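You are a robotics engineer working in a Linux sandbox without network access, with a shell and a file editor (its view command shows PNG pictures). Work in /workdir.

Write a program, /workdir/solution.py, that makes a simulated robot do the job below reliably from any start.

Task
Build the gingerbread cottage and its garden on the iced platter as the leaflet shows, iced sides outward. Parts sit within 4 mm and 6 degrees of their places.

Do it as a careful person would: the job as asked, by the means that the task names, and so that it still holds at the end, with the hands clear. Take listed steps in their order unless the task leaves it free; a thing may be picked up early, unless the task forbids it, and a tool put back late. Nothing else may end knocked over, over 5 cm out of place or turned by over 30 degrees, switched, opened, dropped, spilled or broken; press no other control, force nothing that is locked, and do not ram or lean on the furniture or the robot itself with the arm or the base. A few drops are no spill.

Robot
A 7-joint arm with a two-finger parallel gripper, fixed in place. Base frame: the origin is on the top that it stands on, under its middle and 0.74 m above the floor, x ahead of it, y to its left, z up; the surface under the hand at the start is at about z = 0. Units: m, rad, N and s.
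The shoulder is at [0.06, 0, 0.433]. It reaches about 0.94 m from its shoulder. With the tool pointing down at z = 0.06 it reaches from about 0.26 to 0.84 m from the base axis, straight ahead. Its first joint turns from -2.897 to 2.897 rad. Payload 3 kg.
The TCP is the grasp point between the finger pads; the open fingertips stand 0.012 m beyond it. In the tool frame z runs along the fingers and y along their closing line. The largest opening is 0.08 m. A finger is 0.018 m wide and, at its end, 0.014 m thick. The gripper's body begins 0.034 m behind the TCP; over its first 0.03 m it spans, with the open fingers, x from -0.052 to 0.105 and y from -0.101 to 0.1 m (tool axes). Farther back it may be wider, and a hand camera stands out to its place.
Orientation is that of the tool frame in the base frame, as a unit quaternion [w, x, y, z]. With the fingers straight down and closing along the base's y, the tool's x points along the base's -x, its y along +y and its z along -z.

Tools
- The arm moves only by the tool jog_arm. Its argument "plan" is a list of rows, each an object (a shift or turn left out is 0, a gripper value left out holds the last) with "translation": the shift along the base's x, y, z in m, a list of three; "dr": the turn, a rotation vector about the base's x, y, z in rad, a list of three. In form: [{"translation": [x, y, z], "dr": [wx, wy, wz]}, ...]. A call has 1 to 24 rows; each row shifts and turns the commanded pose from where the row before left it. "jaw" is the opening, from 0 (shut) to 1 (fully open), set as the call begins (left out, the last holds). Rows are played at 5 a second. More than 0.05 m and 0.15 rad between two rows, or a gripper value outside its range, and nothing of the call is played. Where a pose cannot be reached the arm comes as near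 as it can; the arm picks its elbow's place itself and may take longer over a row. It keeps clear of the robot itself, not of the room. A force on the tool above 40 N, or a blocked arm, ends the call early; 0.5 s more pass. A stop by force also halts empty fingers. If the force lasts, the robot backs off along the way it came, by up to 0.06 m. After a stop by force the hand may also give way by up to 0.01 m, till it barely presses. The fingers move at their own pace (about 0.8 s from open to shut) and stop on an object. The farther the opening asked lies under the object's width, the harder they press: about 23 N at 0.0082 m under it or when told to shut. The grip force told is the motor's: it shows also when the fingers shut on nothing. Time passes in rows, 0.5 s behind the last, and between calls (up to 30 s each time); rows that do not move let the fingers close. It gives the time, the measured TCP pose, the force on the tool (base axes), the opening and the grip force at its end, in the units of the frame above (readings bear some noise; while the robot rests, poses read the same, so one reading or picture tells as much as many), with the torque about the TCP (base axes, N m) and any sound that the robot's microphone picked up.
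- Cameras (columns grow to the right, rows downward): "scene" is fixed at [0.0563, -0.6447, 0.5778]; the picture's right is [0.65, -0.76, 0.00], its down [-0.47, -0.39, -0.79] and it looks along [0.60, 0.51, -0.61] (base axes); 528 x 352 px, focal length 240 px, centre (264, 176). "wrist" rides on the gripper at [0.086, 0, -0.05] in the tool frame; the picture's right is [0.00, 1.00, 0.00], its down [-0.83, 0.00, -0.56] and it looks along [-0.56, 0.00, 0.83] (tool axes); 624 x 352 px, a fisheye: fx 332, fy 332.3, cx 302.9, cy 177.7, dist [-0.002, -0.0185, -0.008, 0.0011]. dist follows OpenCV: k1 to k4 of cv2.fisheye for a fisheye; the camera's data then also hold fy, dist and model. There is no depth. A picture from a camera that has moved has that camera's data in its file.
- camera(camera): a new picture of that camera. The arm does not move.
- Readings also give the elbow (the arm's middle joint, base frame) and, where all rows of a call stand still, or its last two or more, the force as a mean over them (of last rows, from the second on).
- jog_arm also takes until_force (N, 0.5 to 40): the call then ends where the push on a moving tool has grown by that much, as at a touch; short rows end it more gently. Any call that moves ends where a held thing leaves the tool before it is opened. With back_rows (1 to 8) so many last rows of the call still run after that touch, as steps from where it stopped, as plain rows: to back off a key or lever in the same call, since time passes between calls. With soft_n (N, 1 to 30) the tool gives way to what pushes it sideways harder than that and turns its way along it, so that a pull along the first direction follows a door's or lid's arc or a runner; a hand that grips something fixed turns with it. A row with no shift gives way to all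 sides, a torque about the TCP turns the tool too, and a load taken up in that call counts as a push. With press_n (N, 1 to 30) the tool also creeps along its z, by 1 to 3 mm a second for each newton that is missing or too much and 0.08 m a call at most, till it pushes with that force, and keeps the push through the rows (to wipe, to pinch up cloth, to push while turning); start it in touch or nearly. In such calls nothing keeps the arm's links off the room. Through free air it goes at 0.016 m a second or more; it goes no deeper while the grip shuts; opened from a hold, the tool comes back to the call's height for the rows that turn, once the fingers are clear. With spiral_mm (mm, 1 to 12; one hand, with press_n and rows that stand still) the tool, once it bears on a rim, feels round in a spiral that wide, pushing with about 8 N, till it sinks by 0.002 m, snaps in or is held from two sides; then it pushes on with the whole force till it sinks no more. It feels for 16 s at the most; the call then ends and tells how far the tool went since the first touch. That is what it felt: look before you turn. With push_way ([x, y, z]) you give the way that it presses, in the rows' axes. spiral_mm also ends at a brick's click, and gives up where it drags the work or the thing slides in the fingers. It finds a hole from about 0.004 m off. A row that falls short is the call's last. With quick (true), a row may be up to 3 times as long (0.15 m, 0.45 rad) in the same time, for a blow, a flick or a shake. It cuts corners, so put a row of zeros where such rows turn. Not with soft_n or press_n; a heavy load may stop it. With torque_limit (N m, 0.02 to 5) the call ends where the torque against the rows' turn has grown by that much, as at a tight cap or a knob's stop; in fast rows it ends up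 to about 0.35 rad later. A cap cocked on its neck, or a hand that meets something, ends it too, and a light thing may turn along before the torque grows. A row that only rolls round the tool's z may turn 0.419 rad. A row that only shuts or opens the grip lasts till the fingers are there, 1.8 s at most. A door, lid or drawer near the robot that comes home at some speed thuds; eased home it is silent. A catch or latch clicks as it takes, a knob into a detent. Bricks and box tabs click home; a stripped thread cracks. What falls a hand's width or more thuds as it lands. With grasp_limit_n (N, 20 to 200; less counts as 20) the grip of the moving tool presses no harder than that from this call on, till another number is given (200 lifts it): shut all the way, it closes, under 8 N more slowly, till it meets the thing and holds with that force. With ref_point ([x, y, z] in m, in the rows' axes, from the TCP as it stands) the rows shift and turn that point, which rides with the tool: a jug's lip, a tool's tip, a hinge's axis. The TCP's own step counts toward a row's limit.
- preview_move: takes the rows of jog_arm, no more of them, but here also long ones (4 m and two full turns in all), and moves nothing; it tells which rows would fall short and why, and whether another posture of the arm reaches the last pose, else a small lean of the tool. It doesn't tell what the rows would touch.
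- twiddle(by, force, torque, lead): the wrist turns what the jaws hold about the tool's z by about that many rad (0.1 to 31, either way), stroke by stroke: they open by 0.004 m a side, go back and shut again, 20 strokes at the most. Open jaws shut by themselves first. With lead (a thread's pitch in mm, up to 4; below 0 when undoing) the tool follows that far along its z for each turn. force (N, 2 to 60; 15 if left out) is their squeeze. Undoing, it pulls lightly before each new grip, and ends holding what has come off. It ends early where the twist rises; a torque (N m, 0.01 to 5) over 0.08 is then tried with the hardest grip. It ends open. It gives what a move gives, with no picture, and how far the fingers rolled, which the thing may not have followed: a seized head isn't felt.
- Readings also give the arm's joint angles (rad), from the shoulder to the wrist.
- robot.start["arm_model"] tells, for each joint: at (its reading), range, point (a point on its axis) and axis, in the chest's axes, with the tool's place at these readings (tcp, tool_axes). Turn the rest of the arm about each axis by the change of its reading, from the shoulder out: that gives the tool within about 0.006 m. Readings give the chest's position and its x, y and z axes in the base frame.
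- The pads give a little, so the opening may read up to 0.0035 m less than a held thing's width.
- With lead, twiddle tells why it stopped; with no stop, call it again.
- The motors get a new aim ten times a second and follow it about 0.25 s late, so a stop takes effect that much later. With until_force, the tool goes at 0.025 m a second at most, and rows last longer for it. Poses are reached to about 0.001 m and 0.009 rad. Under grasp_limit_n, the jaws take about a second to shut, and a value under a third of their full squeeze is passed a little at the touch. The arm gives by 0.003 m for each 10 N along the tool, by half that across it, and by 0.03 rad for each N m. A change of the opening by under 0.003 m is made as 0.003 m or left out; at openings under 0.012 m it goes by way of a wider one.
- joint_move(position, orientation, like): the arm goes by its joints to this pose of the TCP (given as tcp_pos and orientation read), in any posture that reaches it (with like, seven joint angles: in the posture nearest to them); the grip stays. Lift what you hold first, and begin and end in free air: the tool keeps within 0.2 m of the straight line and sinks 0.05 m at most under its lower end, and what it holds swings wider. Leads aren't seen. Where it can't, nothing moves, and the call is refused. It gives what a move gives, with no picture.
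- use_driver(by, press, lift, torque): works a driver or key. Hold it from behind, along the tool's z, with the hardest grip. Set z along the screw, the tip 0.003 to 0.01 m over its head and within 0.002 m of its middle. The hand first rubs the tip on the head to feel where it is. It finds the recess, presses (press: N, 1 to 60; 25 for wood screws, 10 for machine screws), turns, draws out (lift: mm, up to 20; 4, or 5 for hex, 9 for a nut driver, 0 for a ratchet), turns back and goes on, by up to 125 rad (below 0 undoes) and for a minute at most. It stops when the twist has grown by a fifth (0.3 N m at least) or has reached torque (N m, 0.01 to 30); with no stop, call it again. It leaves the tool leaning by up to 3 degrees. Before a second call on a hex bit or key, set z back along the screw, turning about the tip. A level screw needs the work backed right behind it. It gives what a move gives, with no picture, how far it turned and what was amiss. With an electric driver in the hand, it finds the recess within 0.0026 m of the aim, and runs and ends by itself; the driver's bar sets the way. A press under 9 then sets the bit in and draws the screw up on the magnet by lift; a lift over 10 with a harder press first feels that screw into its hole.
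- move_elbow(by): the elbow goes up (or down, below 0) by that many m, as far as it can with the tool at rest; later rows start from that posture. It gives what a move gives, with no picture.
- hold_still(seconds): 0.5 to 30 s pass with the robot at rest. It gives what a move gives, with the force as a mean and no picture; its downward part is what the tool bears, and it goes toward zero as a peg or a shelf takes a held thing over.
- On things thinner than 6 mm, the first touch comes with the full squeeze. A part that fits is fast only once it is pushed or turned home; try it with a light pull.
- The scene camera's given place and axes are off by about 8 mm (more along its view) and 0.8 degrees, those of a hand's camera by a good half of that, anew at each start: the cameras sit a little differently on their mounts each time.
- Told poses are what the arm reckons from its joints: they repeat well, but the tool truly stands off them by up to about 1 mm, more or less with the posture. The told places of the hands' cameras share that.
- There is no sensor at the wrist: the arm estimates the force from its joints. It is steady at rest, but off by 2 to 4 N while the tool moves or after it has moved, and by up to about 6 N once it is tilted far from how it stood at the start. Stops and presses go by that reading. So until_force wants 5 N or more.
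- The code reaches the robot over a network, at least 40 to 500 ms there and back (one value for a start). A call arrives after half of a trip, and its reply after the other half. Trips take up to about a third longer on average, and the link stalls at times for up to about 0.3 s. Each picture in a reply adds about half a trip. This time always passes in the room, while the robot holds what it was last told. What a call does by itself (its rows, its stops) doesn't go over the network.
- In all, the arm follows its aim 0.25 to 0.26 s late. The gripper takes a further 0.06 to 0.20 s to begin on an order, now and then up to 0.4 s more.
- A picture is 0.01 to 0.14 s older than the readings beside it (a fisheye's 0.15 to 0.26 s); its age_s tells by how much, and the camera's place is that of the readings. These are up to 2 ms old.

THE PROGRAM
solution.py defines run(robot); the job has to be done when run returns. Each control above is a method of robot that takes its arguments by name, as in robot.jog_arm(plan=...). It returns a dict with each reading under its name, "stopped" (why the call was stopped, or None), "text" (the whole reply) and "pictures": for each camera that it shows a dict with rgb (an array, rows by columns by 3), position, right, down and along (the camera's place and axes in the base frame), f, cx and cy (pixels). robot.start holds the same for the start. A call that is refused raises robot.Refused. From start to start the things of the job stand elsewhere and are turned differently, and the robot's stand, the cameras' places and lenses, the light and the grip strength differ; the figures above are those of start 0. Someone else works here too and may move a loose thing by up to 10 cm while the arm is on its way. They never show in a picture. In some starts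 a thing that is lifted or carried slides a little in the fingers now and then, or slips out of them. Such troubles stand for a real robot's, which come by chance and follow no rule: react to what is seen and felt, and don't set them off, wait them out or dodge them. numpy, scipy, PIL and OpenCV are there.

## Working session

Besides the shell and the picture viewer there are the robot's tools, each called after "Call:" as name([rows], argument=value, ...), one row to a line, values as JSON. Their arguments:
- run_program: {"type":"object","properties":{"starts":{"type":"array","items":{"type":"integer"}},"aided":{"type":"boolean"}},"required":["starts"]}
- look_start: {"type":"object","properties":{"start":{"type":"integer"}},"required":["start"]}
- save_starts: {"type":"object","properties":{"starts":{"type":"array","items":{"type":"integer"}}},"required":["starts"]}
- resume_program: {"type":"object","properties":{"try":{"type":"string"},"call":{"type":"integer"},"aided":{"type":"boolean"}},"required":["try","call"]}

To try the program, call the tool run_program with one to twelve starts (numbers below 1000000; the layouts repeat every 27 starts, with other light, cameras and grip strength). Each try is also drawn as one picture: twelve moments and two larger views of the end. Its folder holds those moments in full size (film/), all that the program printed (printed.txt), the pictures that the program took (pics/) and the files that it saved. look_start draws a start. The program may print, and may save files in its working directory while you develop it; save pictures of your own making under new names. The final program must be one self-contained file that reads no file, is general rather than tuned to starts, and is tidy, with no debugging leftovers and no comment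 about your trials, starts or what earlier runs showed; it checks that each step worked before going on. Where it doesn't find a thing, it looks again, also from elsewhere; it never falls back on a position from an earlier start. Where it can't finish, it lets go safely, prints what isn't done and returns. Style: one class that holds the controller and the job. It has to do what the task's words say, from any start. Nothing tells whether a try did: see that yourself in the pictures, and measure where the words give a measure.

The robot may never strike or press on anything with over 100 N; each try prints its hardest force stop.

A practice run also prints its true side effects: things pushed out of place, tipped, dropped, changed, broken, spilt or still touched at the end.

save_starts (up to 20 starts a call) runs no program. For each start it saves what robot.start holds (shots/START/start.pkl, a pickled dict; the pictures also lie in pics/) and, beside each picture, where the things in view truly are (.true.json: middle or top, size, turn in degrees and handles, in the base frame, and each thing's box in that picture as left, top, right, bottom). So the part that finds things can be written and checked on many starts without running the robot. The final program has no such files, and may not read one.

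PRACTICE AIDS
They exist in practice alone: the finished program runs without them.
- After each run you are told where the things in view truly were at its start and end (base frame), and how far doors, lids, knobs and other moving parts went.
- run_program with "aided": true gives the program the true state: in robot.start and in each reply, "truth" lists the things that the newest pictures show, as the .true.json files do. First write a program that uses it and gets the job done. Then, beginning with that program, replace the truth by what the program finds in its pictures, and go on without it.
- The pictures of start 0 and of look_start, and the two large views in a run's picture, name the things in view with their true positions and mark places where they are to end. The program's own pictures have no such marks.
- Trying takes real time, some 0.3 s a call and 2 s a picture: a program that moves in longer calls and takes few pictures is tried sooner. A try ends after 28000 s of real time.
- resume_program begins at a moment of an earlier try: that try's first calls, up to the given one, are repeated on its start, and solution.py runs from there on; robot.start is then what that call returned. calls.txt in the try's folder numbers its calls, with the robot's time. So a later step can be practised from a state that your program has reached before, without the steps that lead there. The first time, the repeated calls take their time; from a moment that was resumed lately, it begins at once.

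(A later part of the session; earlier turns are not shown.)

```bash
cd /workdir/src; wc -l *.py; sed -n 1,330p d_class.py
```

```text
   234 a_head.py
   184 b_cam.py
    95 c_kit.py
   144 c_search.py
   760 d_class.py
    73 e_dev.py
     4 e_run.py
    10 x0.py
    21 x1.py
    49 x10.py
    25 x11.py
    43 x2.py
    54 x3.py
    46 x4.py
     9 x5.py
    39 x6.py
    33 x7.py
    18 x8.py
    34 x9.py
    59 xx.py
  1934 total


# ---------------------------------------------------------------- the controller and the job

class Dropped(Exception):
    """The held part has left the fingers."""


class Stuck(Exception):
    """A move or a grip did not work out; the step may be tried again."""


FIXED = np.zeros(6)
LOOSE = np.array([4, 4, 4, 0.07, 0.07, 0.07])
TRIES = 16  # actions that one step of the leaflet may take
PATIENCE = 4  # how often the same trouble may come up in one step
BACK = 45.0  # how far the hand draws back to be clear of a part
SAG = 16.0  # room kept under a carried part, in case it slides in the fingers
COMFORT = 520.0  # distance from the shoulder's axis at which the hand turns most freely


def slack_of(part, upright):
    return LOOSE * (1, 1, 0.02 if upright and KINDS[part.name].rack else 1, not upright, not upright, 1)


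class CottageBuilder:
    def __init__(self, robot):
        self.robot = robot
        self.rng = np.random.default_rng(0)
        self.mount = np.eye(4)  # the hand camera's true pose in its told frame
        self.offset = np.zeros(3)  # from the tool's told place to where the camera's told place puts it
        self.arm_error = np.eye(4)  # takes the told pose of the tool to its true one, hereabouts
        self.platter = self.leaflet = self.held = self.board_colour = None
        self.furniture, self.racks, self.parts = [], [], []
        start, model = robot.start, robot.start["arm_model"]
        chest = frame(*np.array(start["chest position"]) * 1000)
        chest[:3, :3] = np.array(start["chest axes"]).T
        self.home_joints, self.limits = np.array(model["at"]), np.array(model["range"])
        self.pivots = carry_points(chest, np.array(model["point"]) * 1000)
        self.axes = unit(np.array(model["axis"]) @ chest[:3, :3].T)
        self.crosses = np.array([np.cross(np.eye(3), axis) for axis in self.axes])
        self.home_tool = frame(*np.array(model["tcp"]) * 1000)
        self.home_tool[:3, :3] = np.array(model["tool_axes"]).T
        self.home_tool = chest @ self.home_tool
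        self.note(start)
        self.camera_to_tool = inv(make_view(start["pictures"]["wrist"], self.mount).told) @ self.told

    # ------------------------------------------------------------ the arm's geometry

    def forward(self, joints):
        """The tool's pose, and a point on and the direction of each joint's axis."""
        angles = (joints - self.home_joints)[:, None, None]
        turns = np.eye(3) + np.sin(angles) * self.crosses + (1 - np.cos(angles)) * self.crosses @ self.crosses
        link, points, axes = np.eye(4), np.empty((7, 3)), np.empty((7, 3))
        for i in range(7):
            points[i], axes[i] = link[:3, :3] @ self.pivots[i] + link[:3, 3], link[:3, :3] @ self.axes[i]
            link[:3, :3] = link[:3, :3] @ turns[i]
            link[:3, 3] = points[i] - link[:3, :3] @ self.pivots[i]
        return link @ self.home_tool, points, axes

    def inverse(self, pose, joints):
        """Joint angles near the given ones for a pose, and how far they keep from their limits (rad)."""
        low, high = self.limits.T
        for count in range(60):
            tool, points, axes = self.forward(joints)
            error = np.r_[(pose[:3, 3] - tool[:3, 3]) / 1000, 0.3 * cv2.Rodrigues(pose[:3, :3] @ tool[:3, :3].T)[0].ravel()]
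            jacobian = np.r_[np.cross(axes, tool[:3, 3] - points).T / 1000, 0.3 * axes.T]
            pseudo = jacobian.T @ inv(jacobian @ jacobian.T + 1e-4 * np.eye(6))
            ease = -0.6 * ((2 * joints - low - high) / (high - low)) ** 7 - 0.1 * joints * (np.arange(7) == 2)
            step = pseudo @ error + (ease - pseudo @ jacobian @ ease) * (count < 50)
            if abs(step).max() < 1e-3:
                break
            joints = np.clip(joints + step * min(1, 0.4 / abs(step).max()), low, high)
        elbow_bend = joints[3] - 0.47
        return joints, min((joints - low).min(), (high - joints).min(), elbow_bend) if norm(error) < 1e-3 else -1

    def posture(self, pose):
        heading = np.arctan2(pose[1, 3], pose[0, 3] - self.pivots[0, 0])
        return max((self.inverse(pose, np.array([heading, 0.3, 0, 2, 0, 0.8, roll])) for roll in (-2.6, -0.8, 1)),
                   key=lambda found: found[1])

    def reachable(self, pose, spare=0.08):
        joints, margin = self.posture(pose)
        return margin > spare and self.arm_room(joints) > 5

    # ------------------------------------------------------------ keeping clear

    def scenery(self, without=None):
        return self.furniture + self.racks + [p for p in self.parts if p.found and p is not self.held and p is not without]

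    def obstacles(self, without=None):
        return self.scenery(without) + ([self.leaflet] if self.leaflet else [])

    def room(self, tool, enough, opening=None, without=None, laden=False):
        """How far the hand at that pose (if laden, with what it holds) is from everything else, up to enough."""
        movers = [Record(shape=fingers(round(min(80, opening or self.opening))), pose=tool), Record(shape=PALM, pose=tool)]
        if laden and self.held:
            movers += [Record(shape=self.held.shape, pose=shifted(tool @ self.held.in_hand, -UP * sag)) for sag in (0, SAG)]
        return clearance(movers, self.obstacles(without), enough)

    def arm_room(self, joints):
        points = self.forward(joints)[1]
        links = [Record(shape=ARM_LINK, pose=frame(*(points[5] + (points[3] - points[5]) * k))) for k in (0, 0.25, 0.5)]
        return clearance(links, self.obstacles(), 20)

    def route(self, start, goal, spin=0.0):
        """Poses from start to goal, turning by about spin, and no higher than it takes to clear everything."""
        swing = Rotation.from_rotvec(turn_between(start, goal))
        yaw = 2 * np.arctan2(*swing.as_quat()[2:])
        yaw += 2 * np.pi * np.round((spin - yaw) / (2 * np.pi))
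        lean = (Rotation.from_rotvec(-yaw * UP) * swing).as_rotvec()
        count = int(max(1, np.ceil(max(norm(goal[:2, 3] - start[:2, 3]) / 15, abs(yaw) / 0.12, norm(lean) / 0.1))))
        margin = 12 if not self.held else 30 if self.held.slid else 9
        poses = []
        for share in np.linspace(0, 1, count + 1):
            pose = twist(np.r_[0, 0, 0, share * yaw * UP]) @ twist(np.r_[0, 0, 0, share * lean]) @ start
            pose[:3, 3] = np.r_[(start + share * (goal - start))[:2, 3], min(start[2, 3], goal[2, 3])]
            while (room := self.room(pose, margin, laden=True)) < margin:
                pose[2, 3] += max(3, margin - room)
            poses.append(pose)
        heights = ndimage.maximum_filter1d([pose[2, 3] for pose in poses], 3)
        heights[0], heights[-1] = max(heights[0], start[2, 3]), max(heights[-1], goal[2, 3])
        heights = np.minimum(np.maximum.accumulate(heights), np.maximum.accumulate(heights[::-1])[::-1])
        for pose, height in zip(poses, heights):
            pose[2, 3] = height
        return poses + [goal]

    # ------------------------------------------------------------ moving

    def note(self, reply):
        self.aim = self.told = frame(*np.array(reply["tcp_pos"]) * 1000 + self.offset)
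        self.told[:3, :3] = Rotation.from_quat(np.roll(reply["orientation"], -1)).as_matrix()
        self.joints, self.opening, self.squeeze = np.array(reply["joint angles"]), reply["opening"] * 1000, reply["gripper_force"]

    @property
    def tool(self):
        return self.arm_error @ self.told

    def grips(self, hold):
        return max(0.45 * hold.width, hold.width - 8) < self.opening < hold.width + 3.5 and self.squeeze > 0.8

    def act(self, control, **arguments):
        """Runs a control of the robot; tells whether it ran to its end."""
        try:
            reply = control(**arguments)
        except self.robot.Refused as refusal:
            raise Stuck(str(refusal)) from refusal
        self.note(reply)
        if self.held and not self.grips(self.held.grip):
            part, self.held = self.held, None
            back = (part.taken_from - self.tool)[:3, 3]
            part.pose, part.found = shifted(self.tool @ part.in_hand, back * min(1, 55 / norm(back))), False
            raise Dropped("it slipped from the fingers")
        return not reply["stopped"]

    def follow(self, poses, step=40, **options):
        """Takes the tool through the poses at up to step mm a row; tells whether nothing stopped it."""
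        rows, aim = [], self.aim
        for pose in poses:
            pose = inv(self.arm_error) @ pose
            move = motion(aim, pose)
            if abs(move).max() > 1e-6:
                count = int(np.ceil(max(norm(move[:3]) / step, norm(move[3:]) / min(0.14, step / 100))))
                rows += [{"translation": list(move[:3] / count / 1000), "dr": list(move[3:] / count)}] * count
            aim = pose
        rows += [{}] * (1 if rows else 3)
        if not all(self.act(self.robot.jog_arm, plan=rows[i:i + 24], **options) for i in range(0, len(rows), 24)):
            return False
        distance, angle = gap(self.told, aim)
        if distance < 1.5 and angle < 0.8:  # the joints' own play is not worth chasing in full
            self.aim = twist(0.6 * motion(self.told, aim), self.told[:3, 3]) @ self.told
        return True

    def set_jaws(self, opening):
        if abs(min(opening, 80) - self.opening) > 3:
            self.follow([], jaw=min(1.0, opening / 80))

    def slide_to(self, goal, spin=0.0):
        self.follow(self.route(self.tool, goal, spin), 20 if self.held else 40)
        distance, angle = gap(self.tool, goal)
        return distance < 5 and angle < 3

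    def perch(self, pose, joints, height):
        """A pose well above the given one that the same posture reaches, and its joint angles."""
        pose = shifted(pose, UP * max(0, height - pose[2, 3]))
        outward = pose[:2, 3] - self.pivots[0, :2]
        for radius in np.linspace(max(norm(outward), 330), COMFORT, 12):
            pose[:2, 3] = self.pivots[0, :2] + unit(outward) * radius
            found, margin = self.inverse(pose, joints)
            if margin > 0.06:
                break
        return pose, found

    def hop(self, joints, splits=3):
        """Goes to these joint angles, in shorter moves where a long one is refused."""
        pose = self.forward(joints)[0]
        try:
            self.act(self.robot.joint_move, position=list(pose[:3, 3] / 1000), like=list(joints),
                     orientation=list(np.roll(Rotation.from_matrix(pose[:3, :3]).as_quat(), 1)))
        except Stuck:
            if not splits:
                raise
            self.hop((self.joints + joints) / 2, splits - 1)
            self.hop(joints, splits - 1)

    def swing_to(self, goal, joints):
        """Goes up, changes the arm's posture by its joints and comes down at the goal."""
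        for count, height in product((2, 3, 5), range(230, 520, 55)):
            (start, first), (_, last) = self.perch(self.tool, self.joints, height), self.perch(goal, joints, height)
            stops = [self.perch(self.forward(angles)[0], angles, height)[1] for angles in np.linspace(first, last, count)[1:-1]] + [last]
            if all(self.room(self.forward(angles)[0], 35, laden=True) >= 35
                   for leg in zip([first] + stops, stops) for angles in np.linspace(*leg, 13)):
                if gap(self.tool, start)[0] > 5:
                    self.slide_to(start)
                for stop in stops:
                    self.hop(stop)
                break
        return self.slide_to(goal)

    def joints_for(self, goal):
        """Joint angles for a pose: near the present ones, unless another posture has much more to spare."""
        (joints, margin), (near, near_margin) = self.posture(goal), self.inverse(goal, self.joints)
        return near if near_margin > min(0.25, margin - 0.05) else joints

    def travel(self, goal):
        """Takes the hand to a pose in free air."""
        joints = self.joints_for(goal)
        change = joints - self.joints
        if (self.held or abs(change).max() < 0.8) and self.slide_to(goal, change[0] + change[2] - change[6]):
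            return
        if not self.swing_to(goal, joints):
            raise Stuck("the hand did not get to where it should")

    # ------------------------------------------------------------ looking

    def look(self):
        view = make_view(self.robot.camera(camera="wrist")["pictures"]["wrist"], self.mount)
        view.fingers, view.hand, view.to_tool = fingers(round(self.opening)), self.told, inv(view.pose) @ self.told
        return view if self.board_colour is None else classify(view, self.board_colour)

    def look_from(self, eye, target):
        """A picture of target from eye, or from as near to it as the arm gets."""
        outward = eye[:2] - self.pivots[0, :2]
        for pull in np.linspace(0, 1, 9):
            at = eye + np.r_[unit(outward) * (COMFORT - norm(outward)), 60] * pull
            along, options = unit(target - at), []
            for heading in np.radians([0, 90, 180, 270]):
                right = unit(np.cross(self.platter.pose[:3, :2] @ [np.cos(heading), np.sin(heading)], along))
                camera = frame(*at)
                camera[:3, :3] = np.array([right, np.cross(along, right), along]).T
                tool = camera @ self.camera_to_tool
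                if tool[2, 2] < -0.72 and self.room(tool, 25) >= 25 and self.reachable(tool, 0.2):
                    options.append(tool)
            if options:
                with suppress(Stuck):
                    self.travel(min(options, key=lambda tool: norm(self.joints_for(tool) - self.joints)))
                break
        return self.look()

    def on_platter(self, *point):
        return carry_points(self.platter.pose, point)

    def find_platter(self):
        """Looks down from several places till the platter's beads show."""
        self.follow([shifted(self.tool, UP * max(0, 400 - self.tool[2, 3]))], jaw=0.3)
        for radius, heading in product((500, 380, 620), (10, 45, -25, 80, -60)):
            self.travel(frame(yaw=heading) @ frame(radius, 0, 420, pitch=205))
            view = self.look()
            score, pose = spot_platter(view)
            if score > 0.35:
                colour = board_colour_in(view, pose)
                found = Record(shape=platter(), pose=pose)
                fit([classify(view, colour)], [(found, [8, 8, 8, 0.01, 0.01, 0.03])], [], (8, 5, 3, 2), (0, 0))
                if found.share > 0.4 and found.matched > 150:
                    self.platter, self.board_colour = found, colour
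                    return
        raise Stuck("the iced platter was not found")

    def calibrate(self):
        """Finds how the camera sits on the hand, and the platter's exact pose, from views all round it."""
        rough = self.platter.pose
        rough = frame(*rough[:2, 3], 0, np.degrees(np.arctan2(rough[1, 0], rough[0, 0])))
        self.furniture = [self.platter, Record(shape=shape([box((-120, 200), (-390, 390), (0, BOARD_TOP), BOARD, 8)]), pose=rough),
                          Record(shape=shape([box((-600, 210), (-600, 600), (-40, 0), OTHER, 50)]), pose=rough)]
        self.leaflet = Record(shape=LEAFLET_ROOM, pose=rough)
        beads, sightings, views = BEADS[::7], [], []
        for heading, lean, distance in ((0, 15, 270), (-90, 40, 220), (90, 40, 220), (180, 15, 220), (180, 45, 230)):
            camera = rough @ frame(10, 0, PLATTER_TOP, heading) @ frame(pitch=-lean) @ frame(z=distance, yaw=90, roll=180)
            if not self.reachable(camera @ self.camera_to_tool):
                continue
            self.travel(camera @ self.camera_to_tool)
            view, seen = self.look(), Record(shape=self.platter.shape, pose=rough)
            fit([view], [(seen, [8, 8, 8, 0.02, 0.02, 0.02])], [], (20, 14, 10, 6, 4, 3, 2, 2), (0, 0))
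            if seen.share > 0.55:
                views.append(view)
                sightings.append(carry_points(inv(view.told) @ seen.pose, beads))
        if len(views) < 3:
            raise Stuck("the platter was not seen well enough")

        def misfit(x):
            where = carry_points(rough @ twist(x[6:]), beads)
            return np.concatenate([(carry_points(view.told @ twist(x[:6]), seen) - where).ravel() / 2.5
                                   for view, seen in zip(views, sightings)]
                                  + [x / [5, 5, 5, 0.01, 0.01, 0.01, 50, 50, 0.5, 0.002, 0.002, 1]])

        x = least_squares(misfit, np.zeros(12), x_scale=np.repeat([1, 0.005, 1, 0.005], 3)).x
        self.mount = twist(x[:6])
        for body in self.furniture:
            body.pose = rough @ twist(x[6:])
        rows = np.concatenate([np.c_[view.hand[:3, :3], np.eye(3)] for view in views] + [0.3 * np.eye(6)[3:]])
        apart = np.concatenate([(view.told - view.hand)[:3, 3] for view in views] + [np.zeros(3)])
        self.offset = np.linalg.lstsq(rows, apart, rcond=None)[0][3:]
        self.aim = self.told = shifted(self.told, self.offset)
        for view in views:
            view.pose = view.told @ self.mount
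            view.to_tool = inv(view.pose) @ shifted(view.hand, self.offset)
        self.board_colour = board_colour_in(views[0], self.platter.pose)
        return [classify(view, self.board_colour) for view in views]

    def views_round(self, x, y, turn=0):
        """Pictures of a spot (in the platter's frame) from above and from four sides."""
        target = self.on_platter(x, y, 30)
        eyes = [frame(x, y, 0, turn) @ [dx, dy, z, 1] for dx, dy, z in
                ((-150, -60, 310), (-40, 130, 300), (0, 0, 340), (50, -130, 300), (160, 50, 280))]
        return [self.look_from(self.on_platter(*eye[:3]), target) for eye in eyes]

    def best_match(self, candidates, views, upright):
        """Fits (part, pose) candidates to the views; gives the part that matches best its pose, and returns it."""
        fits = []
        for part, part.pose in candidates:
```

```bash
cd /workdir/src; sed -n 330,760p d_class.py
```

```text
        for part, part.pose in candidates:
            rack = [Record(shape=KINDS[part.name].rack, pose=part.pose)] if upright and KINDS[part.name].rack else []
            fit(views, [(part, slack_of(part, upright))], self.scenery(part) + rack, (8, 6, 4, 3, 2), (0, 0))
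            fits.append((part.matched * part.share, part, part.share, part.pose))
        _, part, part.share, part.pose = max(fits, key=lambda found: found[0])
        return part

    def recognise(self, views, upright):
        """Gives the parts that are not yet found the poses in which the views show them."""
        corner, size = (frame(-125, -395), (330, 790, 145)) if upright else (frame(-230, -500), (460, 1000, 180))
        hull = carve(views, self.scenery(), self.leaflet, self.platter.pose @ corner, size)
        for body in self.scenery()[len(self.furniture):]:
            erase(hull, body, 3)
        tried, guesses, fresh = {name: [] for name in KINDS}, {}, []
        while kinds := {part.name: part for part in self.parts if not part.found and len(tried[part.name]) < 7}:
            guesses = {name: guesses.get(name) or seek(name, hull, upright, self.rng, tried[name]) for name in kinds}
            name = max(kinds, key=lambda n: (guesses[n][0] - 0.2) * KINDS[n].shape.radius ** 0.5)
            best, pose = guesses.pop(name)
            if best < 0.25:
                break
            poses = [pose]
            while len(poses) < (2 if upright else 6) and (
                    rival := seek(name, hull, upright, self.rng, tried[name] + poses))[0] > 0.7 * best:
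                poses.append(rival[1])
            alike = [part for part in kinds.values() if KINDS[part.name].rack is KINDS[name].rack and upright] or [kinds[name]]
            part = self.best_match(product(alike, poses), views, upright)
            part.found = part.share > 0.33 and part.matched > 60
            if part.found:
                fresh.append(part)
                erase(hull, part, 9)
                guesses = {name: (score, pose) for name, (score, pose) in guesses.items() if pose is not None
                           and norm(carry_points(pose, KINDS[name].shape.centre) - centre_of(part)) > 70}
            else:
                tried[name] += poses + [pose]
        return self.confirm(fresh, views, upright)

    def confirm(self, fresh, views, upright):
        """Adjusts the views and freshly found parts to each other; keeps those that then match, each the right way round."""
        racks = {part: Record(shape=KINDS[part.name].rack, pose=part.pose) for part in fresh if upright and KINDS[part.name].rack}
        known = [self.platter] + [part for part in self.parts if part.found and part not in fresh]
        fit(views, [(body, FIXED) for body in known] + [(part, slack_of(part, upright)) for part in fresh],
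            self.furniture[1:] + self.racks + list(racks.values()), drift=(1.0, 0.003))
        for part in fresh:
            part.found, part.views = part.share > 0.42, []
            if part.found and part in racks:
                racks[part].pose = part.pose
                self.racks.append(racks[part])
        fresh = [part for part in fresh if part.found]
        for first, second in combinations(fresh, 2):
            if {first.name, second.name} in LOOK_ALIKES:
                self.tell_apart(first, second, views)
        for part in fresh:
            if part.name == "candy stick":
                part.pose = rolled_upright(part)
            if not KINDS[part.name].two_faced and iced_side(part, views, self.scenery()) < 0:
                part.pose = part.pose @ frame(yaw=180)
            if part.home is None:
                part.home = part.pose
        return fresh

    def tell_apart(self, first, second, views):
        """Lets two parts of like outline change places if the board shows through them so."""
        vote = 0
        for view in views:
            shown = []
            for _ in range(2):
                shown.append(render(view, self.scenery() + [hand_in(view)])[2] == BOARD)
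                first.pose, second.pose = second.pose, first.pose
            covered = view.like[BOARD][::2, ::2] - 0.5
            vote += covered[shown[0]].sum() - covered[shown[1]].sum()
        if vote > 0:
            first.pose, second.pose = second.pose, first.pose

    def survey(self, views):
        """Finds every part of the kit on the board."""
        self.parts = [Record(name=name, shape=sort.shape, pose=None, found=False, place=None, home=None, grip=None, views=[])
                      for name, sort in KINDS.items() for _ in range(sort.count)]
        for turn in (0, 90):
            views = views + self.views_round(40, 280, turn) + self.views_round(40, -280, turn)
            for upright in (True, True, False)[:3 if turn else 2]:
                self.recognise(views, upright)
                if all(part.found for part in self.parts):
                    return

    def review(self, views):
        """Holds all known parts against the views, and looks closer at those that do not match."""
        known = [part for part in self.parts if part.found]
        fit(views, [(body, FIXED) for body in [self.platter] + known], self.furniture[1:] + self.racks, (5, 3, 2))
        for part in [part for part in known if part.expected > 100 and part.share < 0.3]:
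            with suppress(Stuck):
                self.inspect(part)

    def spot_of(self, part):
        return carry_points(inv(self.platter.pose), centre_of(part))[:2]

    def find_again(self, part):
        """Searches for a part round where it was last, and then all over the board."""
        self.follow([shifted(self.tool, UP * max(0, 200 - self.tool[2, 3]))], 10)
        self.set_jaws(25)
        last = np.zeros(2) if part.pose is None else self.spot_of(part)
        turn = self.rng.uniform(0, 90)
        for spot in sorted([last, (40, 0), (40, 280), (40, -280), (-150, 0)], key=lambda spot: norm(last - spot)):
            views = self.views_round(*spot, turn)
            self.review(views)
            if fresh := self.recognise(views, False):
                views += self.views_round(*self.spot_of(fresh[0]), turn + 90)
                for glimpsed in fresh:
                    glimpsed.found = False
                self.recognise(views, False)
            if part.found:
                return
        raise Stuck(f"the {part.name} was not found")

    def register(self, views, part=None):
        """Learns the arm's error hereabouts from the platter and what stands on it; with part, measures that too."""
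        anchors = [self.platter] + [p for p in self.parts if p.place and p is not part]
        others = [body for body in self.scenery(part) if not any(body is anchor for anchor in anchors)]
        if self.held:
            others.append(Record(shape=self.held.shape, pose=self.told @ self.held.in_hand))
        fit(views, [(body, FIXED) for body in anchors] + ([(part, LOOSE)] if part else []), others,
            (12, 8, 5, 3, 2, 2) if part else (6, 4, 3, 2))
        self.arm_error = views[-1].pose @ inv(views[-1].told @ self.mount)

    def locate(self, part, views):
        """Fits a part's pose to new views and to those taken since it was last touched.

        One that was set at its place is only taken to have left it if another pose matches clearly better.
        """
        before = part.pose
        part.views += views
        self.register(part.views, part)
        if part.share < 0.7:
            guesses = [frame(z=7, pitch=pitch, roll=roll) @ frame(z=-7) for pitch, roll in product((-11, 0, 11), repeat=2)]
            guesses += [frame(y=y) for y in (-18, -9, 9, 18)]
            self.best_match(product([part], [part.pose] + [before @ guess for guess in guesses]), part.views, False)
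            self.register(part.views, part)
        stayed = Record(shape=part.shape, pose=before)
        for body in (stayed, part):
            fit(views, [(body, FIXED)], self.scenery(part), ())
        if part.place and part.matched * part.share <= 1.6 * stayed.matched * stayed.share and stayed.share > 0.22:
            part.pose = before
        elif part.share < 0.37:
            part.pose, part.found, part.place, part.views = before, False, None, []
            raise Stuck(f"the {part.name} is not where it was")
        elif self.hole_of(part) is not None:
            self.true_up(part)
        if part.place and not self.sits(part, part.place):
            part.place = None

    def hole_of(self, part):
        """The middle of the floor of the hole that a lollipop stands in, or None."""
        floors = [self.on_platter(*spot, PLATTER_TOP) for spot in GUMDROPS] + [r.pose[:3, 3] for r in self.racks if r.shape is HOLDER]
        if KINDS[part.name].rack is HOLDER and part.pose[2, 2] > 0.95:
            return next((floor for floor in floors if norm(floor - part.pose[:3, 3]) < 6), None)

    def true_up(self, part):
        """Sharpens a lollipop's pose: it balances plumb till it is touched, and then rests against its hole's rim."""
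        floor, head = self.hole_of(part), carry_points(part.pose, HEAD * UP)
        off = (head - floor) * (1, 1, 0)
        plumb = part.grip is None and part.pose[2, 2] > np.cos(np.radians(4.5))
        axis = UP if plumb else unit(head - floor - RIM * UP - unit(off) * min(norm(off), PLAY))
        part.pose = twist(np.r_[0, 0, 0, np.cross(part.pose[:3, 2], axis)], head) @ part.pose
        part.pose[2, 3] = floor[2]

    def inspect(self, part):
        """Measures a part's pose from above."""
        face, foot = part.pose[:3, 0] * (1 if part.pose[2, 0] > -0.3 else -1), part.pose[:3, 1]
        eyes = [centre_of(part) + 185 * unit(UP + out * face + along * foot) for out, along in ((0.45, -0.45), (0.45, 0.45), (-0.3, 0))]
        part.views = []
        self.locate(part, [self.look_from(eye, centre_of(part)) for eye in eyes])

    def measure(self, part, hold):
        """Measures a part's pose from both sides of where the hand takes it."""
        views = []
        for side in sorted((-55, 55), key=lambda y: gap(self.tool, part.pose @ hold.pose @ frame(y=y))[0]):
            for back, rise in ((55, 0), (55, 30), (80, 40), (60, 80), (100, 80)):
                pose = shifted(part.pose @ hold.pose @ frame(y=side, z=-back), UP * rise)
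                if self.room(pose, 12) >= 12 and self.reachable(pose):
                    self.travel(pose)
                    views.append(self.look())
                    break
            else:
                views.append(self.look_from(centre_of(part) + 200 * UP + side * (part.pose @ hold.pose)[:3, 1], centre_of(part)))
        self.locate(part, views)

    # ------------------------------------------------------------ picking and placing

    def can_hold(self, part, pose, hold, opening):
        """Whether the hand, that far open, gets to and away from the part at that pose."""
        tool = pose @ hold.pose
        return (tool[2, 2] < -0.3 and self.room(tool, 1, opening, part) > -0.5
                and all(self.room(tool @ frame(z=-back), 2, opening, part) > 0.5 for back in (15, 30, BACK))
                and self.reachable(tool) and self.reachable(tool @ frame(z=-BACK), 0.03))

    def holds(self, part, pose):
        return [hold for hold in KINDS[part.name].grips if self.can_hold(part, pose, hold, hold.width + 12)]

    def transfer(self, part, start, holds, goals):
        """The most upright of the grips that takes a part from start to one of the goals, and that goal; or None."""
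        options = sorted(product(holds, goals), key=lambda option: (
            not option[0].by_faces, round((option[1].pose @ option[0].pose)[2, 2] + (start @ option[0].pose)[2, 2], 1)))
        return next(((hold, goal) for hold, goal in options if self.can_hold(part, goal.pose, hold, hold.width + 8)), None)

    def goals(self, part, target):
        turn = self.platter.pose[:3, :3]
        return [place(part.name, self.platter.pose @ target.pose @ frame(yaw=yaw), target.depth, turn @ target.way, target.above)
                for yaw in (0, 180)[:1 + KINDS[part.name].two_faced]]

    def rests(self, part):
        """The ways in which a part can stand in the free racks, or else lie where it was found."""
        if not KINDS[part.name].rack:
            yield place(part.name, part.home, 5)
        taken = [centre_of(p)[:2] for p in self.parts if p.found and p is not part]
        free = [rack for rack in self.racks if rack.shape is KINDS[part.name].rack
                and all(norm(spot - rack.pose[:2, 3]) > 30 for spot in taken)]
        for rack, roll, yaw in product(sorted(free, key=lambda rack: gap(rack.pose, part.pose)[0]), KINDS[part.name].rolls, (0, 180)):
            corners = carry_points(frame(roll=roll), part.shape.corners)
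            seat = frame(0, -(corners[:, 1].min() + corners[:, 1].max()) / 2, -corners[:, 2].min(), roll=roll)
            yield place(part.name, rack.pose @ frame(yaw=yaw) @ seat, rack.shape.high[2])

    def beds(self, part):
        """Level spots on the board, the platter or empty racks where a part can lie flat, the nearer ones first."""
        eye = self.on_platter(0, 0, 1e4)
        rays = unit(self.on_platter(*product(range(-190, 205, 3), range(-460, 460, 3), [0])) - eye)
        ground = eye + rays * cast(eye, rays, self.obstacles(part))[0][:, None]
        flat = frame(pitch=-90 * np.sign(part.pose[2, 0])) @ frame(*-part.shape.cloud.mean(0))
        spots = [self.platter.pose @ frame(*spot) for spot in product(range(-80, 161, 20), range(-330, 331, 30), [0], range(0, 360, 30))]
        compass = [[1, 1, 0, -1, -1, -1, 0, 1], [0, 1, 1, 1, 0, -1, -1, -1]]
        for spot in sorted(spots, key=lambda spot: norm(spot[:3, 3] - centre_of(part)) + self.rng.uniform(0, 150)):
            near = ground[(abs(ground[:, :2] - spot[:2, 3]) < part.shape.radius).all(1)]
            under = near[depth_inside(part.shape.solids, carry_points(inv(spot @ flat), near) * (0, 1, 1)) > -3]
            top = under[:, 2].max()
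            if top < 40 and ((under[under[:, 2] > top - 2.5, :2] - spot[:2, 3]) @ compass).max(0).min() > 10:
                yield place(part.name, shifted(spot @ flat, UP * (top + 4 - spot[2, 3])), 3)

    def plan(self, part, goals):
        """A grip and where to take the part with it: to a goal, or else to a rack or a clear spot for a better grip."""
        holds = self.holds(part, part.pose)
        if found := self.transfer(part, part.pose, holds, goals):
            return found
        rests = [rest for rest in self.rests(part) if self.transfer(part, rest.pose, self.holds(part, rest.pose), goals)]
        if found := self.transfer(part, part.pose, holds, rests):
            return found
        onward = [hold for hold in KINDS[part.name].grips if not hold.by_faces and self.transfer(part, part.pose, [hold], goals + rests)]
        for bed in self.beds(part) if holds and onward else ():
            if any(all(self.can_hold(part, shifted(bed.pose, off), hold, hold.width + 12) for off in product((4, -4), (4, -4), [0]))
                   for hold in onward) and (found := self.transfer(part, part.pose, holds, [bed])):
                return found
        raise Stuck(f"no grip takes the {part.name} to its place")

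    def pick(self, part, hold):
        tool = part.pose @ hold.pose
        wide = self.room(tool, 2, hold.width + 18, part) > 1
        self.set_jaws(hold.width + (18 if wide else 12))
        self.travel(tool @ frame(z=-BACK))
        self.follow([tool], 5, until_force=10)
        if gap(self.tool, tool)[0] < 3:
            self.follow([], jaw=0, grasp_limit_n=20)
        part.views = []
        if not self.grips(hold):
            self.let_go(part, hold)
            raise Stuck(f"the fingers did not close on the {part.name}")
        off = inv(self.tool) @ part.pose @ hold.pose
        part.in_hand = frame(off[0, 3], 0, off[2, 3], pitch=np.degrees(np.arctan2(off[0, 2], off[2, 2]))) @ inv(hold.pose)
        part.grip, part.place, part.taken_from, part.slid, self.held = hold, None, part.pose, False, part
        part.as_taken = self.look()
        if self.hole_of(part) is not None:
            self.follow([shifted(self.tool, part.pose[:3, 2] * 18)], 3)
        lift = 6
        while lift < 100 and clearance([Record(shape=part.shape, pose=shifted(part.pose, UP * lift))], self.obstacles(), 5) < 5:
            lift += 2
        self.follow([shifted(tool, UP * lift)], 5)

    def let_go(self, part, hold):
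        """Opens as far as there is room, so that the fingers do not drag the part, and draws back."""
        self.held = None
        openings = [min(80, hold.width + extra) for extra in ((26, 20, 14, 8) if KINDS[part.name].rack is HOLDER else (8,))]
        self.follow([], jaw=next((wide for wide in openings if self.room(self.tool, 2, wide, part) > 1), openings[-1]) / 80)
        self.follow([self.tool @ frame(z=-BACK)], 8)

    def has_slid(self, part, view):
        return False

    def put(self, part, goal):
        """Lowers the held part into the goal, feeling for the way in where it catches, and lets go of it."""
        landing = goal.pose @ frame(*goal.above)
        across = landing[:3, 0]
        first, second = (np.cross(goal.way, across), across)[::1 if part.grip.by_faces else -1]
        first = landing[:3, 1] if goal.above.any() else first
        nudges = [first * k for k in (0, 1.2, -1.2, 2.4, -2.4)] + [second * k for k in (1.2, -1.2)]

        def tool(height, nudge=0.0):
            return shifted(landing, goal.way * height + nudge) @ inv(part.in_hand)

        height = goal.depth + SAG + 8
        self.travel(tool(height))
        for count, nudge in enumerate(nudges):
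            if count < 2:
                view = self.look()
                part.slid = self.has_slid(part, view)
                if part.slid:
                    break
                self.register([view])
            self.follow([tool(height, nudge)], 5)
            if height < 15 or self.follow([tool(10, nudge)], 3, until_force=10):
                self.follow([tool(0, nudge)], 2, until_force=10)
            height = (self.tool - tool(0))[:3, 3] @ goal.way
            if height < (2.5 if goal.depth < 12 else 7):
                return self.settle(part, goal)
            part.slid = height > goal.depth + 3
            if part.slid:
                break
            height += 4
            self.follow([tool(height, nudge)], 2)
        self.follow([shifted(self.tool, goal.way * max(0, goal.depth + SAG + 8 - height))], 4)
        raise Stuck(f"the {part.name} slid in the fingers" if part.slid else f"the {part.name} does not go home")

    def settle(self, part, goal):
        """Lets go of a part that has got to its goal."""
        if goal.above.any():
            self.follow([goal.pose @ inv(part.in_hand)], 1, until_force=6)
        part.pose = self.tool @ part.in_hand
        if self.hole_of(part) is not None:
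            self.balance(part, shifted(goal.pose @ inv(part.in_hand), UP * max(0, (part.pose - goal.pose)[2, 3] - 1)))
        self.let_go(part, part.grip)

    def balance(self, part, seat):
        """Presses a lollipop on the floor of its hole and eases the grip, so that it stays upright.

        One that leaned when it was taken is first trued against the hole's wall, and left standing there.
        """
        aside = part.pose[:3, 1] * 1.6 * (part.taken_from[2, 2] < 0.999)
        if aside.any():
            self.follow([shifted(seat, 2 * UP - 1.6 * aside)], 1)
            self.follow([shifted(seat, 2 * UP + aside)], 1)
        self.follow([shifted(seat, aside - 1.2 * UP)], 1)
        self.held = None
        self.follow([], jaw=(self.opening + 2.8) / 80)
        self.follow([])

    def put_back(self, part):
        """Sets the held part down in its rack, or where it was taken from if the hand does not get there so."""
        homes = sorted((part.home, part.home @ frame(yaw=180)), key=lambda pose: gap(pose, part.taken_from)[1])
        home = next((pose for pose in homes if self.can_hold(part, pose, part.grip, part.grip.width + 8)), part.taken_from)
        self.travel(shifted(home, UP * 55) @ inv(part.in_hand))
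        self.follow([home @ inv(part.in_hand)], 2, until_force=10)
        part.pose, part.found = home, not part.slid
        self.let_go(part, part.grip)

    # ------------------------------------------------------------ the job

    def nearest_goal(self, part, target):
        return min(self.goals(part, target), key=lambda goal: gap(part.pose, goal.pose)[1])

    def sits(self, part, target):
        distance, angle = gap(part.pose, self.nearest_goal(part, target).pose, part.shape.centre)
        return distance < 3 and angle < 4.5

    def in_the_way(self, part, target):
        """The uppermost other part that bars the way to one of the leaflet's places, if any."""
        goal = self.goals(part, target)[0]
        path = [Record(shape=part.shape, pose=shifted(goal.pose, goal.way * height)) for height in (6, 20, 45)]
        barring = [other for other in self.parts if other is not part and clearance(path, [other], 0) < -2.5]
        return max(barring, key=lambda other: centre_of(other)[2], default=None)

    def move(self, part, goals):
        hold, goal = self.plan(part, goals)
        self.measure(part, hold)
        self.pick(part, hold)
        self.put(part, goal)

    def advance(self, target):
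        """Does the next thing that one of the leaflet's steps needs, and looks at what came of it."""
        if self.held:
            self.put_back(self.held)
        for part in self.parts:
            if not part.found:
                self.find_again(part)
                return
        spot = self.on_platter(*target.pose[:3, 3])
        part = min((p for p in self.parts if p.name == target.name and not p.place),
                   key=lambda p: (norm(p.pose[:3, 3] - spot) > 30, gap(p.pose, p.home)[0] < 10, norm(centre_of(p)[:2])))
        if not self.sits(part, target):
            if other := self.in_the_way(part, target):
                self.move(other, list(self.rests(other)))
                self.inspect(other)
                return
            self.move(part, self.goals(part, target))
        part.place = target if self.sits(part, target) else None
        self.inspect(part)

    def open_steps(self):
        return [target for target in LEAFLET if not any(part.place is target for part in self.parts)]

    def check_all(self):
        self.set_jaws(25)
        self.review(self.views_round(0, 0))
        for part in self.parts:
            if part.place and self.hole_of(part) is not None:
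                self.inspect(part)

    def assemble(self):
        """Works through the leaflet's steps, always at the first one that is open, and checks the whole at the end."""
        tries, troubles = Counter(), Counter()
        while steps := self.open_steps():
            tries[steps[0]] += 1
            if tries[steps[0]] > TRIES:
                raise Stuck(f"the {steps[0].name} does not stay at its place")
            try:
                self.advance(steps[0])
                if not self.open_steps():
                    self.check_all()
            except (Dropped, Stuck) as trouble:
                troubles[steps[0], str(trouble)] += 1
                if troubles[steps[0], str(trouble)] == PATIENCE:
                    raise Stuck(str(trouble)) from trouble

    def build(self):
        try:
            self.find_platter()
            self.survey(self.calibrate())
            self.assemble()
        except Stuck as trouble:
            print("Stopped:", trouble)
        with suppress(Dropped, Stuck):
            if self.held:
                self.put_back(self.held)
        with suppress(Dropped, Stuck):
            self.follow([shifted(self.tool, UP * max(0, 260 - self.tool[2, 3]))], 10)
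        if self.open_steps():
            print("Not in place:", ", ".join(target.name for target in self.open_steps()))
```

```bash
cd /workdir/src; cat c_kit.py c_search.py
```

```text
# ---------------------------------------------------------------- the kit and the leaflet's steps

def grip(at, along, closing, width):
    """A way to hold a part: the tool's pose in the part's frame, and the width between the pads."""
    pose = frame(*at)
    pose[:3, :3] = np.array([np.cross(closing, along), closing, along]).T
    return Record(pose=pose, width=width, by_faces=abs(closing[0]) > 0.9)


def face_grips(spots, width=8):
    """Grips on the two faces, from (y, z, lean of the fingers in the part's plane)."""
    return [grip((0, mirror * y, z), np.array([0, mirror * np.sin(np.radians(lean)), -np.cos(np.radians(lean))]),
                 np.array([side, 0, 0]), width)
            for y, z, lean in spots for mirror in ((1, -1) if y or lean else (1,)) for side in (1, -1)]


def rim_grips(y, z, toward, width, leans=(45, 35, 55, 0)):
    """Grips across the rim for a part that lies flat: the fingers lean toward a direction in its plane and end at (y, z)."""
    grips, toward = [], np.array([0, *toward])
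    for lean, face, side in product(np.radians(leans), (1, -1), (1, -1)):
        out = np.array([face, 0, 0])
        along, ahead = toward * np.sin(lean) - out * np.cos(lean), toward * np.cos(lean) + out * np.sin(lean)
        heel = [0, y, z] - 3.2 * out - toward * 7.2 / max(np.tan(lean), 0.4)
        grips.append(grip(heel + 9 * ahead - FINGERTIP * along, along, side * np.cross(out, toward), width))
    return grips


def kind(body_shape, grips, count=1, colour=DOUGH, two_faced=True, rack=None, rolls=(0,)):
    """A kind of part; rolls are the turns in its own plane at which it stands in a rack."""
    return Record(shape=body_shape, grips=grips, count=count, colour=colour, two_faced=two_faced, rack=rack, rolls=rolls)


GABLE_GRIPS = (face_grips([(0, 92, 0), (0, 98, 20), (-10, 90, 40), (-25, 70, 65)]) + rim_grips(0, 74.5, (0, -1), 70.6)
               + rim_grips(52, 33.3, (-1, 0), 66.6, [0]) + rim_grips(-52, 33.3, (1, 0), 66.6, [0]))
TREE_GRIPS = (face_grips([(-16, 64, 0), (-16, 72, 0), (-16, 72, 15), (-16, 72, 30), (-16, 68, 50)]) + rim_grips(0, 52, (0, -1), 56)
              + rim_grips(5, 52.5, (0.57, -0.82), 56, [0]) + rim_grips(-5, 52.5, (-0.57, -0.82), 56, [0]))
LOLLIPOP_GRIPS = (face_grips([(0, 57, lean) for lean in (0, 15, 25, 35, 50)], 6.6) + rim_grips(0, 47, (0, -1), 26)
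                  + rim_grips(0, 24, (0, -1), 5, [0]))
LONG_RACK, SHORT_RACK = rails(56), rails(26)
HOLDER = shape([turned([(10, 0), (10, 16)], WOOD)])
KINDS = {
    "door gable": kind(gable(True), GABLE_GRIPS, two_faced=False, rack=LONG_RACK),
    "heart gable": kind(gable(False), GABLE_GRIPS, two_faced=False, rack=LONG_RACK),
    "wall": kind(wall(), face_grips([(0, 45, 0), (0, 58.5, 0), (0, 60, 0), (0, 60, 20), (-50, 55, 45), (-50, 50, 65)])
                 + rim_grips(-15, 33, (1, 0), 66) + rim_grips(15, 33, (-1, 0), 66),
                 2, two_faced=False, rack=LONG_RACK, rolls=(0, 90, -90)),
    "roof": kind(shape([slab(rectangle(-60, 60, 0, 81))]),
                 face_grips([(0, 58, 0), (0, 66, 0), (0, 73, 0), (0, 73, 20), (-59, 55, 42), (-59, 55, 55), (-59, 45, 70)]),
                 2, two_faced=False, rack=LONG_RACK, rolls=(0, 90, -90)),
    "candy stick": kind(candy_stick(), face_grips([(0, 13.5, 0), (0, 14.5, 15), (0, 15.5, 30)], 12), colour=ICING),
    "forked tree": kind(tree(True), TREE_GRIPS, rack=SHORT_RACK),
    "arched tree": kind(tree(False), TREE_GRIPS, rack=SHORT_RACK),
    "fence": kind(fence(), face_grips([(0, 25, 0), (-8, 30, 15), (-22, 33, 28), (-20, 29, 40), (-20, 27, 50), (-20, 27, 60)])
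                  + rim_grips(0, 13, (0, -1), 60) + rim_grips(9, 19.2, (1, 0), 38.5, [0]), 2, rack=SHORT_RACK),
    "yellow lollipop": kind(lollipop(YELLOW), LOLLIPOP_GRIPS, colour=YELLOW, rack=HOLDER),
    "pink lollipop": kind(lollipop(PINK), LOLLIPOP_GRIPS, colour=PINK, rack=HOLDER),
}
LOOK_ALIKES = [{"door gable", "heart gable"}, {"forked tree", "arched tree"}]


def rolled_upright(stick):
    """The pose of a round stick, rolled about its length till its z points up."""
    pose, across = np.eye(4), unit(np.cross(stick.pose[:3, 1], UP))
    pose[:3] = np.array([across, stick.pose[:3, 1], np.cross(across, stick.pose[:3, 1]), centre_of(stick)]).T
    return pose @ frame(*-stick.shape.centre)


def place(name, pose, depth, way=UP, above=(0, 0, 0)):
    """Where a part belongs.  It comes in against way, is guided for the last depth mm,
    and first lands by above (in its own axes) off its place."""
    return Record(name=name, pose=pose, depth=depth, way=np.array(way), above=np.array(above))


def roof_place(side):
    pose = frame(-25, -45 + side * 60.8, 86.8, yaw=90 * side, pitch=-45)
    return place("roof", pose, 10, pose[:3, 0], (0, 0, 3))


LEAFLET = [
    place("door gable", frame(13, -45, PLATTER_TOP), 9),
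    place("heart gable", frame(-63, -45, PLATTER_TOP, yaw=180), 9),
    place("wall", frame(-25, -5, PLATTER_TOP, yaw=90), 83),
    place("wall", frame(-25, -85, PLATTER_TOP, yaw=-90), 83),
    roof_place(-1),
    roof_place(1),
    place("candy stick", frame(-25, -45, 144, yaw=90), 8),
    place("forked tree", frame(-40, 100, PLATTER_TOP), 9),
    place("arched tree", frame(-40, 100, PLATTER_TOP, yaw=90), 88),
    place("fence", frame(73, 5, PLATTER_TOP), 9),
    place("fence", frame(73, -95, PLATTER_TOP), 9),
    place("yellow lollipop", frame(*GUMDROPS[0], PLATTER_TOP), 14),
    place("pink lollipop", frame(*GUMDROPS[1], PLATTER_TOP), 14),
]


# ---------------------------------------------------------------- searching

def spot_platter(view):
    """The platter's rough pose from the pattern of its icing beads, and how well that fits."""
    cell, count, half = 4.0, 150, 42
    white = np.float32(view.rgb.min(-1)) + 2
    white = ramp(cv2.GaussianBlur(white, (0, 0), 1) / cv2.GaussianBlur(white, (0, 0), 10), 1.2, 2).astype(np.float32)
    steps = np.arange(-count, count + 1) * cell
    xs, ys = np.meshgrid(steps + view.pose[0, 3], steps + view.pose[1, 3], indexing="ij")
    pixels = project(view, np.stack([xs, ys, np.full_like(xs, 29)], -1))
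    top_view = cv2.GaussianBlur((read(white, pixels) * in_picture(view, pixels)).astype(np.float32), (0, 0), 1)
    best = (0, None)
    for yaw in range(0, 360, 2):
        pattern = np.zeros((2 * half + 1, 2 * half + 1), np.float32)
        np.add.at(pattern, tuple((np.round(carry_points(frame(yaw=yaw), BEADS)[:, :2] / cell).astype(int) + half).T), 1)
        pattern = cv2.GaussianBlur(pattern, (0, 0), 1.2)
        score = cv2.matchTemplate(top_view, pattern, cv2.TM_CCOEFF_NORMED)
        score *= cv2.matchTemplate(top_view, pattern, cv2.TM_CCORR) > 0.1 * pattern.sum()
        i, j = np.unravel_index(score.argmax(), score.shape)
        if score[i, j] > best[0]:
            best = (score[i, j], frame(xs[i + half, j + half], ys[i + half, j + half], 0, yaw))
    return best


def board_colour_in(view, platter_pose):
    beside = [(x, y, BOARD_TOP) for x in range(-80, 81, 10) for y in (-160, 160)] + [(115, y, BOARD_TOP) for y in range(-130, 131, 10)]
    pixels = project(view, carry_points(platter_pose, beside))
    return np.array([np.median(read(view.rgb[..., k], pixels[in_picture(view, pixels)])) for k in range(3)])


def colour_masks(view):
    """Which pixels may show a part of each colour."""
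    red = np.log(view.tone[..., 0] / view.tone[..., 1])
    dough = view.like[DOUGH] > 0.3
    dough |= ndimage.binary_closing(dough, np.ones((9, 9))) & (view.like[BOARD] > 0.5)
    white = (view.like[PALE] > 0.4) & (view.tone[..., 2] > 0.6) & (red < 0.27)
    masks = {DOUGH: dough, ICING: white, YELLOW: view.like[YELLOW] > 0.3, PINK: view.like[PINK] > 0.3}
    return {colour: cv2.dilate(cv2.morphologyEx(mask.astype(np.uint8), cv2.MORPH_CLOSE, np.ones((5, 5))), np.ones((2, 2)))
            for colour, mask in masks.items()}


def carve(views, known, leaflet, corner, size, cell=3.0):
    """For each colour, the cells of a box that look so from all sides and are not explained by known bodies."""
    counts = np.ceil(np.array(size) / cell).astype(int)
    points = carry_points(np.float32(corner), np.indices(counts, np.float32).reshape(3, -1).T * cell)
    colours = (DOUGH, ICING, YELLOW, PINK)
    misses, fresh = np.zeros((2, len(colours), len(points)), np.int8)
    for view in views:
        depth, owner, shown = render(view, known + [hand_in(view)])
        backed = (owner >= 0) & (render(view, [leaflet])[0] > depth)
        depth = ndimage.minimum_filter(depth, 3)
        masks = colour_masks(view)
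        explained = [ndimage.binary_dilation(np.isin(shown, (colour, GREEN)) | ~backed, iterations=2) for colour in colours]
        for alive in np.array_split(np.flatnonzero((misses < 2).any(0)), 16):
            pixels = project(view, points[alive])
            alive, (us, vs) = alive[in_picture(view, pixels)], np.round(pixels[in_picture(view, pixels)]).astype(int).T
            seen = norm(points[alive] - view.pose[:3, 3], axis=1) < depth[vs // 2, us // 2] + 2
            for k, colour in enumerate(colours):
                misses[k, alive] += seen & (masks[colour][vs, us] == 0)
                fresh[k, alive] += seen & (masks[colour][vs, us] > 0) & ~explained[k][vs // 2, us // 2]
    full = np.float32((misses == 0) & (fresh >= 2)) + np.float32((misses == 1) & (fresh >= 4)) / 2
    grids = [np.pad(grid.reshape(counts)[1:-2, 1:-2, 1:-2], (1, 2)) for grid in full]
    return Record(corner=corner, cell=cell, grids=dict(zip(colours, grids)))


@lru_cache(maxsize=None)
def probes(name):
    """Points in a part's middle plane: inside it, with their colours, and just outside its outline."""
    body = KINDS[name].shape
    step = 2 if len(body.solids) < 3 and KINDS[name].colour != DOUGH else 3
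    points = np.array([(0, y, z) for y in np.arange(-78, 79, step) for z in np.arange(-9, 129, step)], float)
    depths = np.array([depth_inside([s], points) for s in body.solids])
    inside, outside = np.flatnonzero(depths.max(0) > 1.5), np.flatnonzero((depths.max(0) < -2.5) & (depths.max(0) > -7))
    outside = outside[points[outside, 2] > 10] if KINDS[name].rack else outside
    inside, outside = (np.random.default_rng(0).permutation(some)[:110] for some in (inside, outside))
    return points[inside], np.array([s.colour for s in body.solids])[depths.argmax(0)[inside]], points[outside]


def seek(name, hull, upright, rng, tried=()):
    """The pose in which a part fills the carved cells best, other than the tried ones: a random search that narrows down."""
    inside, colours, outside = probes(name)
    main, centre = KINDS[name].colour, KINDS[name].shape.centre
    grids = {colour: ndimage.uniform_filter(hull.grids[colour], 2, origin=-1) for colour in np.unique(colours)}
    cells = np.argwhere(hull.grids[main] == 1) * hull.cell
    if not len(cells):
        return 0, None

    def filled(colour, points):
        index = (points / hull.cell).astype(int)
        return grids[colour][tuple(np.clip(index[..., k], 0, grids[colour].shape[k] - 1) for k in range(3))].mean(1)

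    def rate(turns, places):
        at = lambda points: np.einsum("nij,pj->npi", turns, points - centre, optimize=True) + places[:, None]
        score = np.mean([filled(c, at(inside[colours == c])) for c in grids], axis=0) - filled(main, at(outside))
        for pose in (inv(hull.corner) @ pose for pose in tried):
            alike = (abs(turns[:, :, 0] @ pose[:3, 0]) > 0.95) & (turns[:, :, 2] @ pose[:3, 2] > 0.95)
            score[alike & (norm(places - carry_points(pose, centre), axis=1) < 20)] = -1
        return score

    count, free = 20000, not upright
    angles = np.c_[rng.uniform(0, 360, count), rng.choice([0, 90, -90, 45, -45], count) + rng.normal(0, 15, count),
                   rng.choice([0, 0, 0, 45, -45, 90, -90, 180], count)]
    turns = Rotation.from_euler("ZYX", angles * (1, free, free), degrees=True)
    places = cells[rng.integers(len(cells), size=count)] - turns.apply(rng.choice(inside[colours == main], count) - centre)
    in_rack = upright and KINDS[name].rack is not None
    if in_rack:
        places[:, 2] = centre[2] + BOARD_TOP
    for spread in np.geomspace(6, 0.7, 12):
        scores = np.concatenate([rate(turns[i:i + 2000].as_matrix(), places[i:i + 2000]) for i in range(0, len(places), 2000)])
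        order = np.argsort(-scores)
        distinct = order[np.sort(np.unique(np.round(places[order] / (4 * spread)), axis=0, return_index=True)[1])]
        parents = np.repeat(distinct[:50], 40)
        noise = rng.normal(0, spread, (len(parents), 6)) * [1, 1, not in_rack, free, free, 1]
        noise[::40] = 0
        turns = Rotation.from_rotvec(noise[:, 3:] / KINDS[name].shape.radius) * turns[parents]
        places = places[parents] + noise[:, :3]
    pose = frame(*places[0])
    pose[:3, :3] = turns[0].as_matrix()
    return scores.max(), hull.corner @ pose @ frame(*-centre)


def erase(hull, body, margin):
    for grid in hull.grids.values():
        cells = np.argwhere(grid > 0)
        near = depth_inside(body.shape.solids, carry_points(inv(body.pose) @ hull.corner, cells * hull.cell)) > -margin
        grid[tuple(cells[near].T)] = 0


def iced_side(part, views, bodies):
    """+1 or -1: which face of a part shows the thin white lines."""
    inside = np.array(list(product([0], np.arange(-55, 56, 2.0), np.arange(14, 112, 2.0))))
    inside = inside[depth_inside(part.shape.solids, inside) > 3.5]
    samples = {1: [], -1: []}
    for view, side in product(views, samples):
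        sight = carry_points(part.pose, inside + [4.5 * side, 0, 0]) - view.pose[:3, 3]
        pixels = project(view, view.pose[:3, 3] + sight)
        clear = cast(view.pose[:3, 3], unit(sight), bodies + [hand_in(view)])[0] > norm(sight, axis=1)
        clear &= in_picture(view, pixels) & (unit(sight) @ part.pose[:3, 0] * side < -0.2)
        blue = view.tone[..., 2]
        samples[side] += list(read(blue / cv2.morphologyEx(blue, cv2.MORPH_OPEN, np.ones((7, 7))), pixels[clear]) > 2.2)
    white = {side: (np.sum(found) + 0.03 * 100) / (len(found) + 100) for side, found in samples.items()}
    return 1 if white[1] >= white[-1] else -1
```

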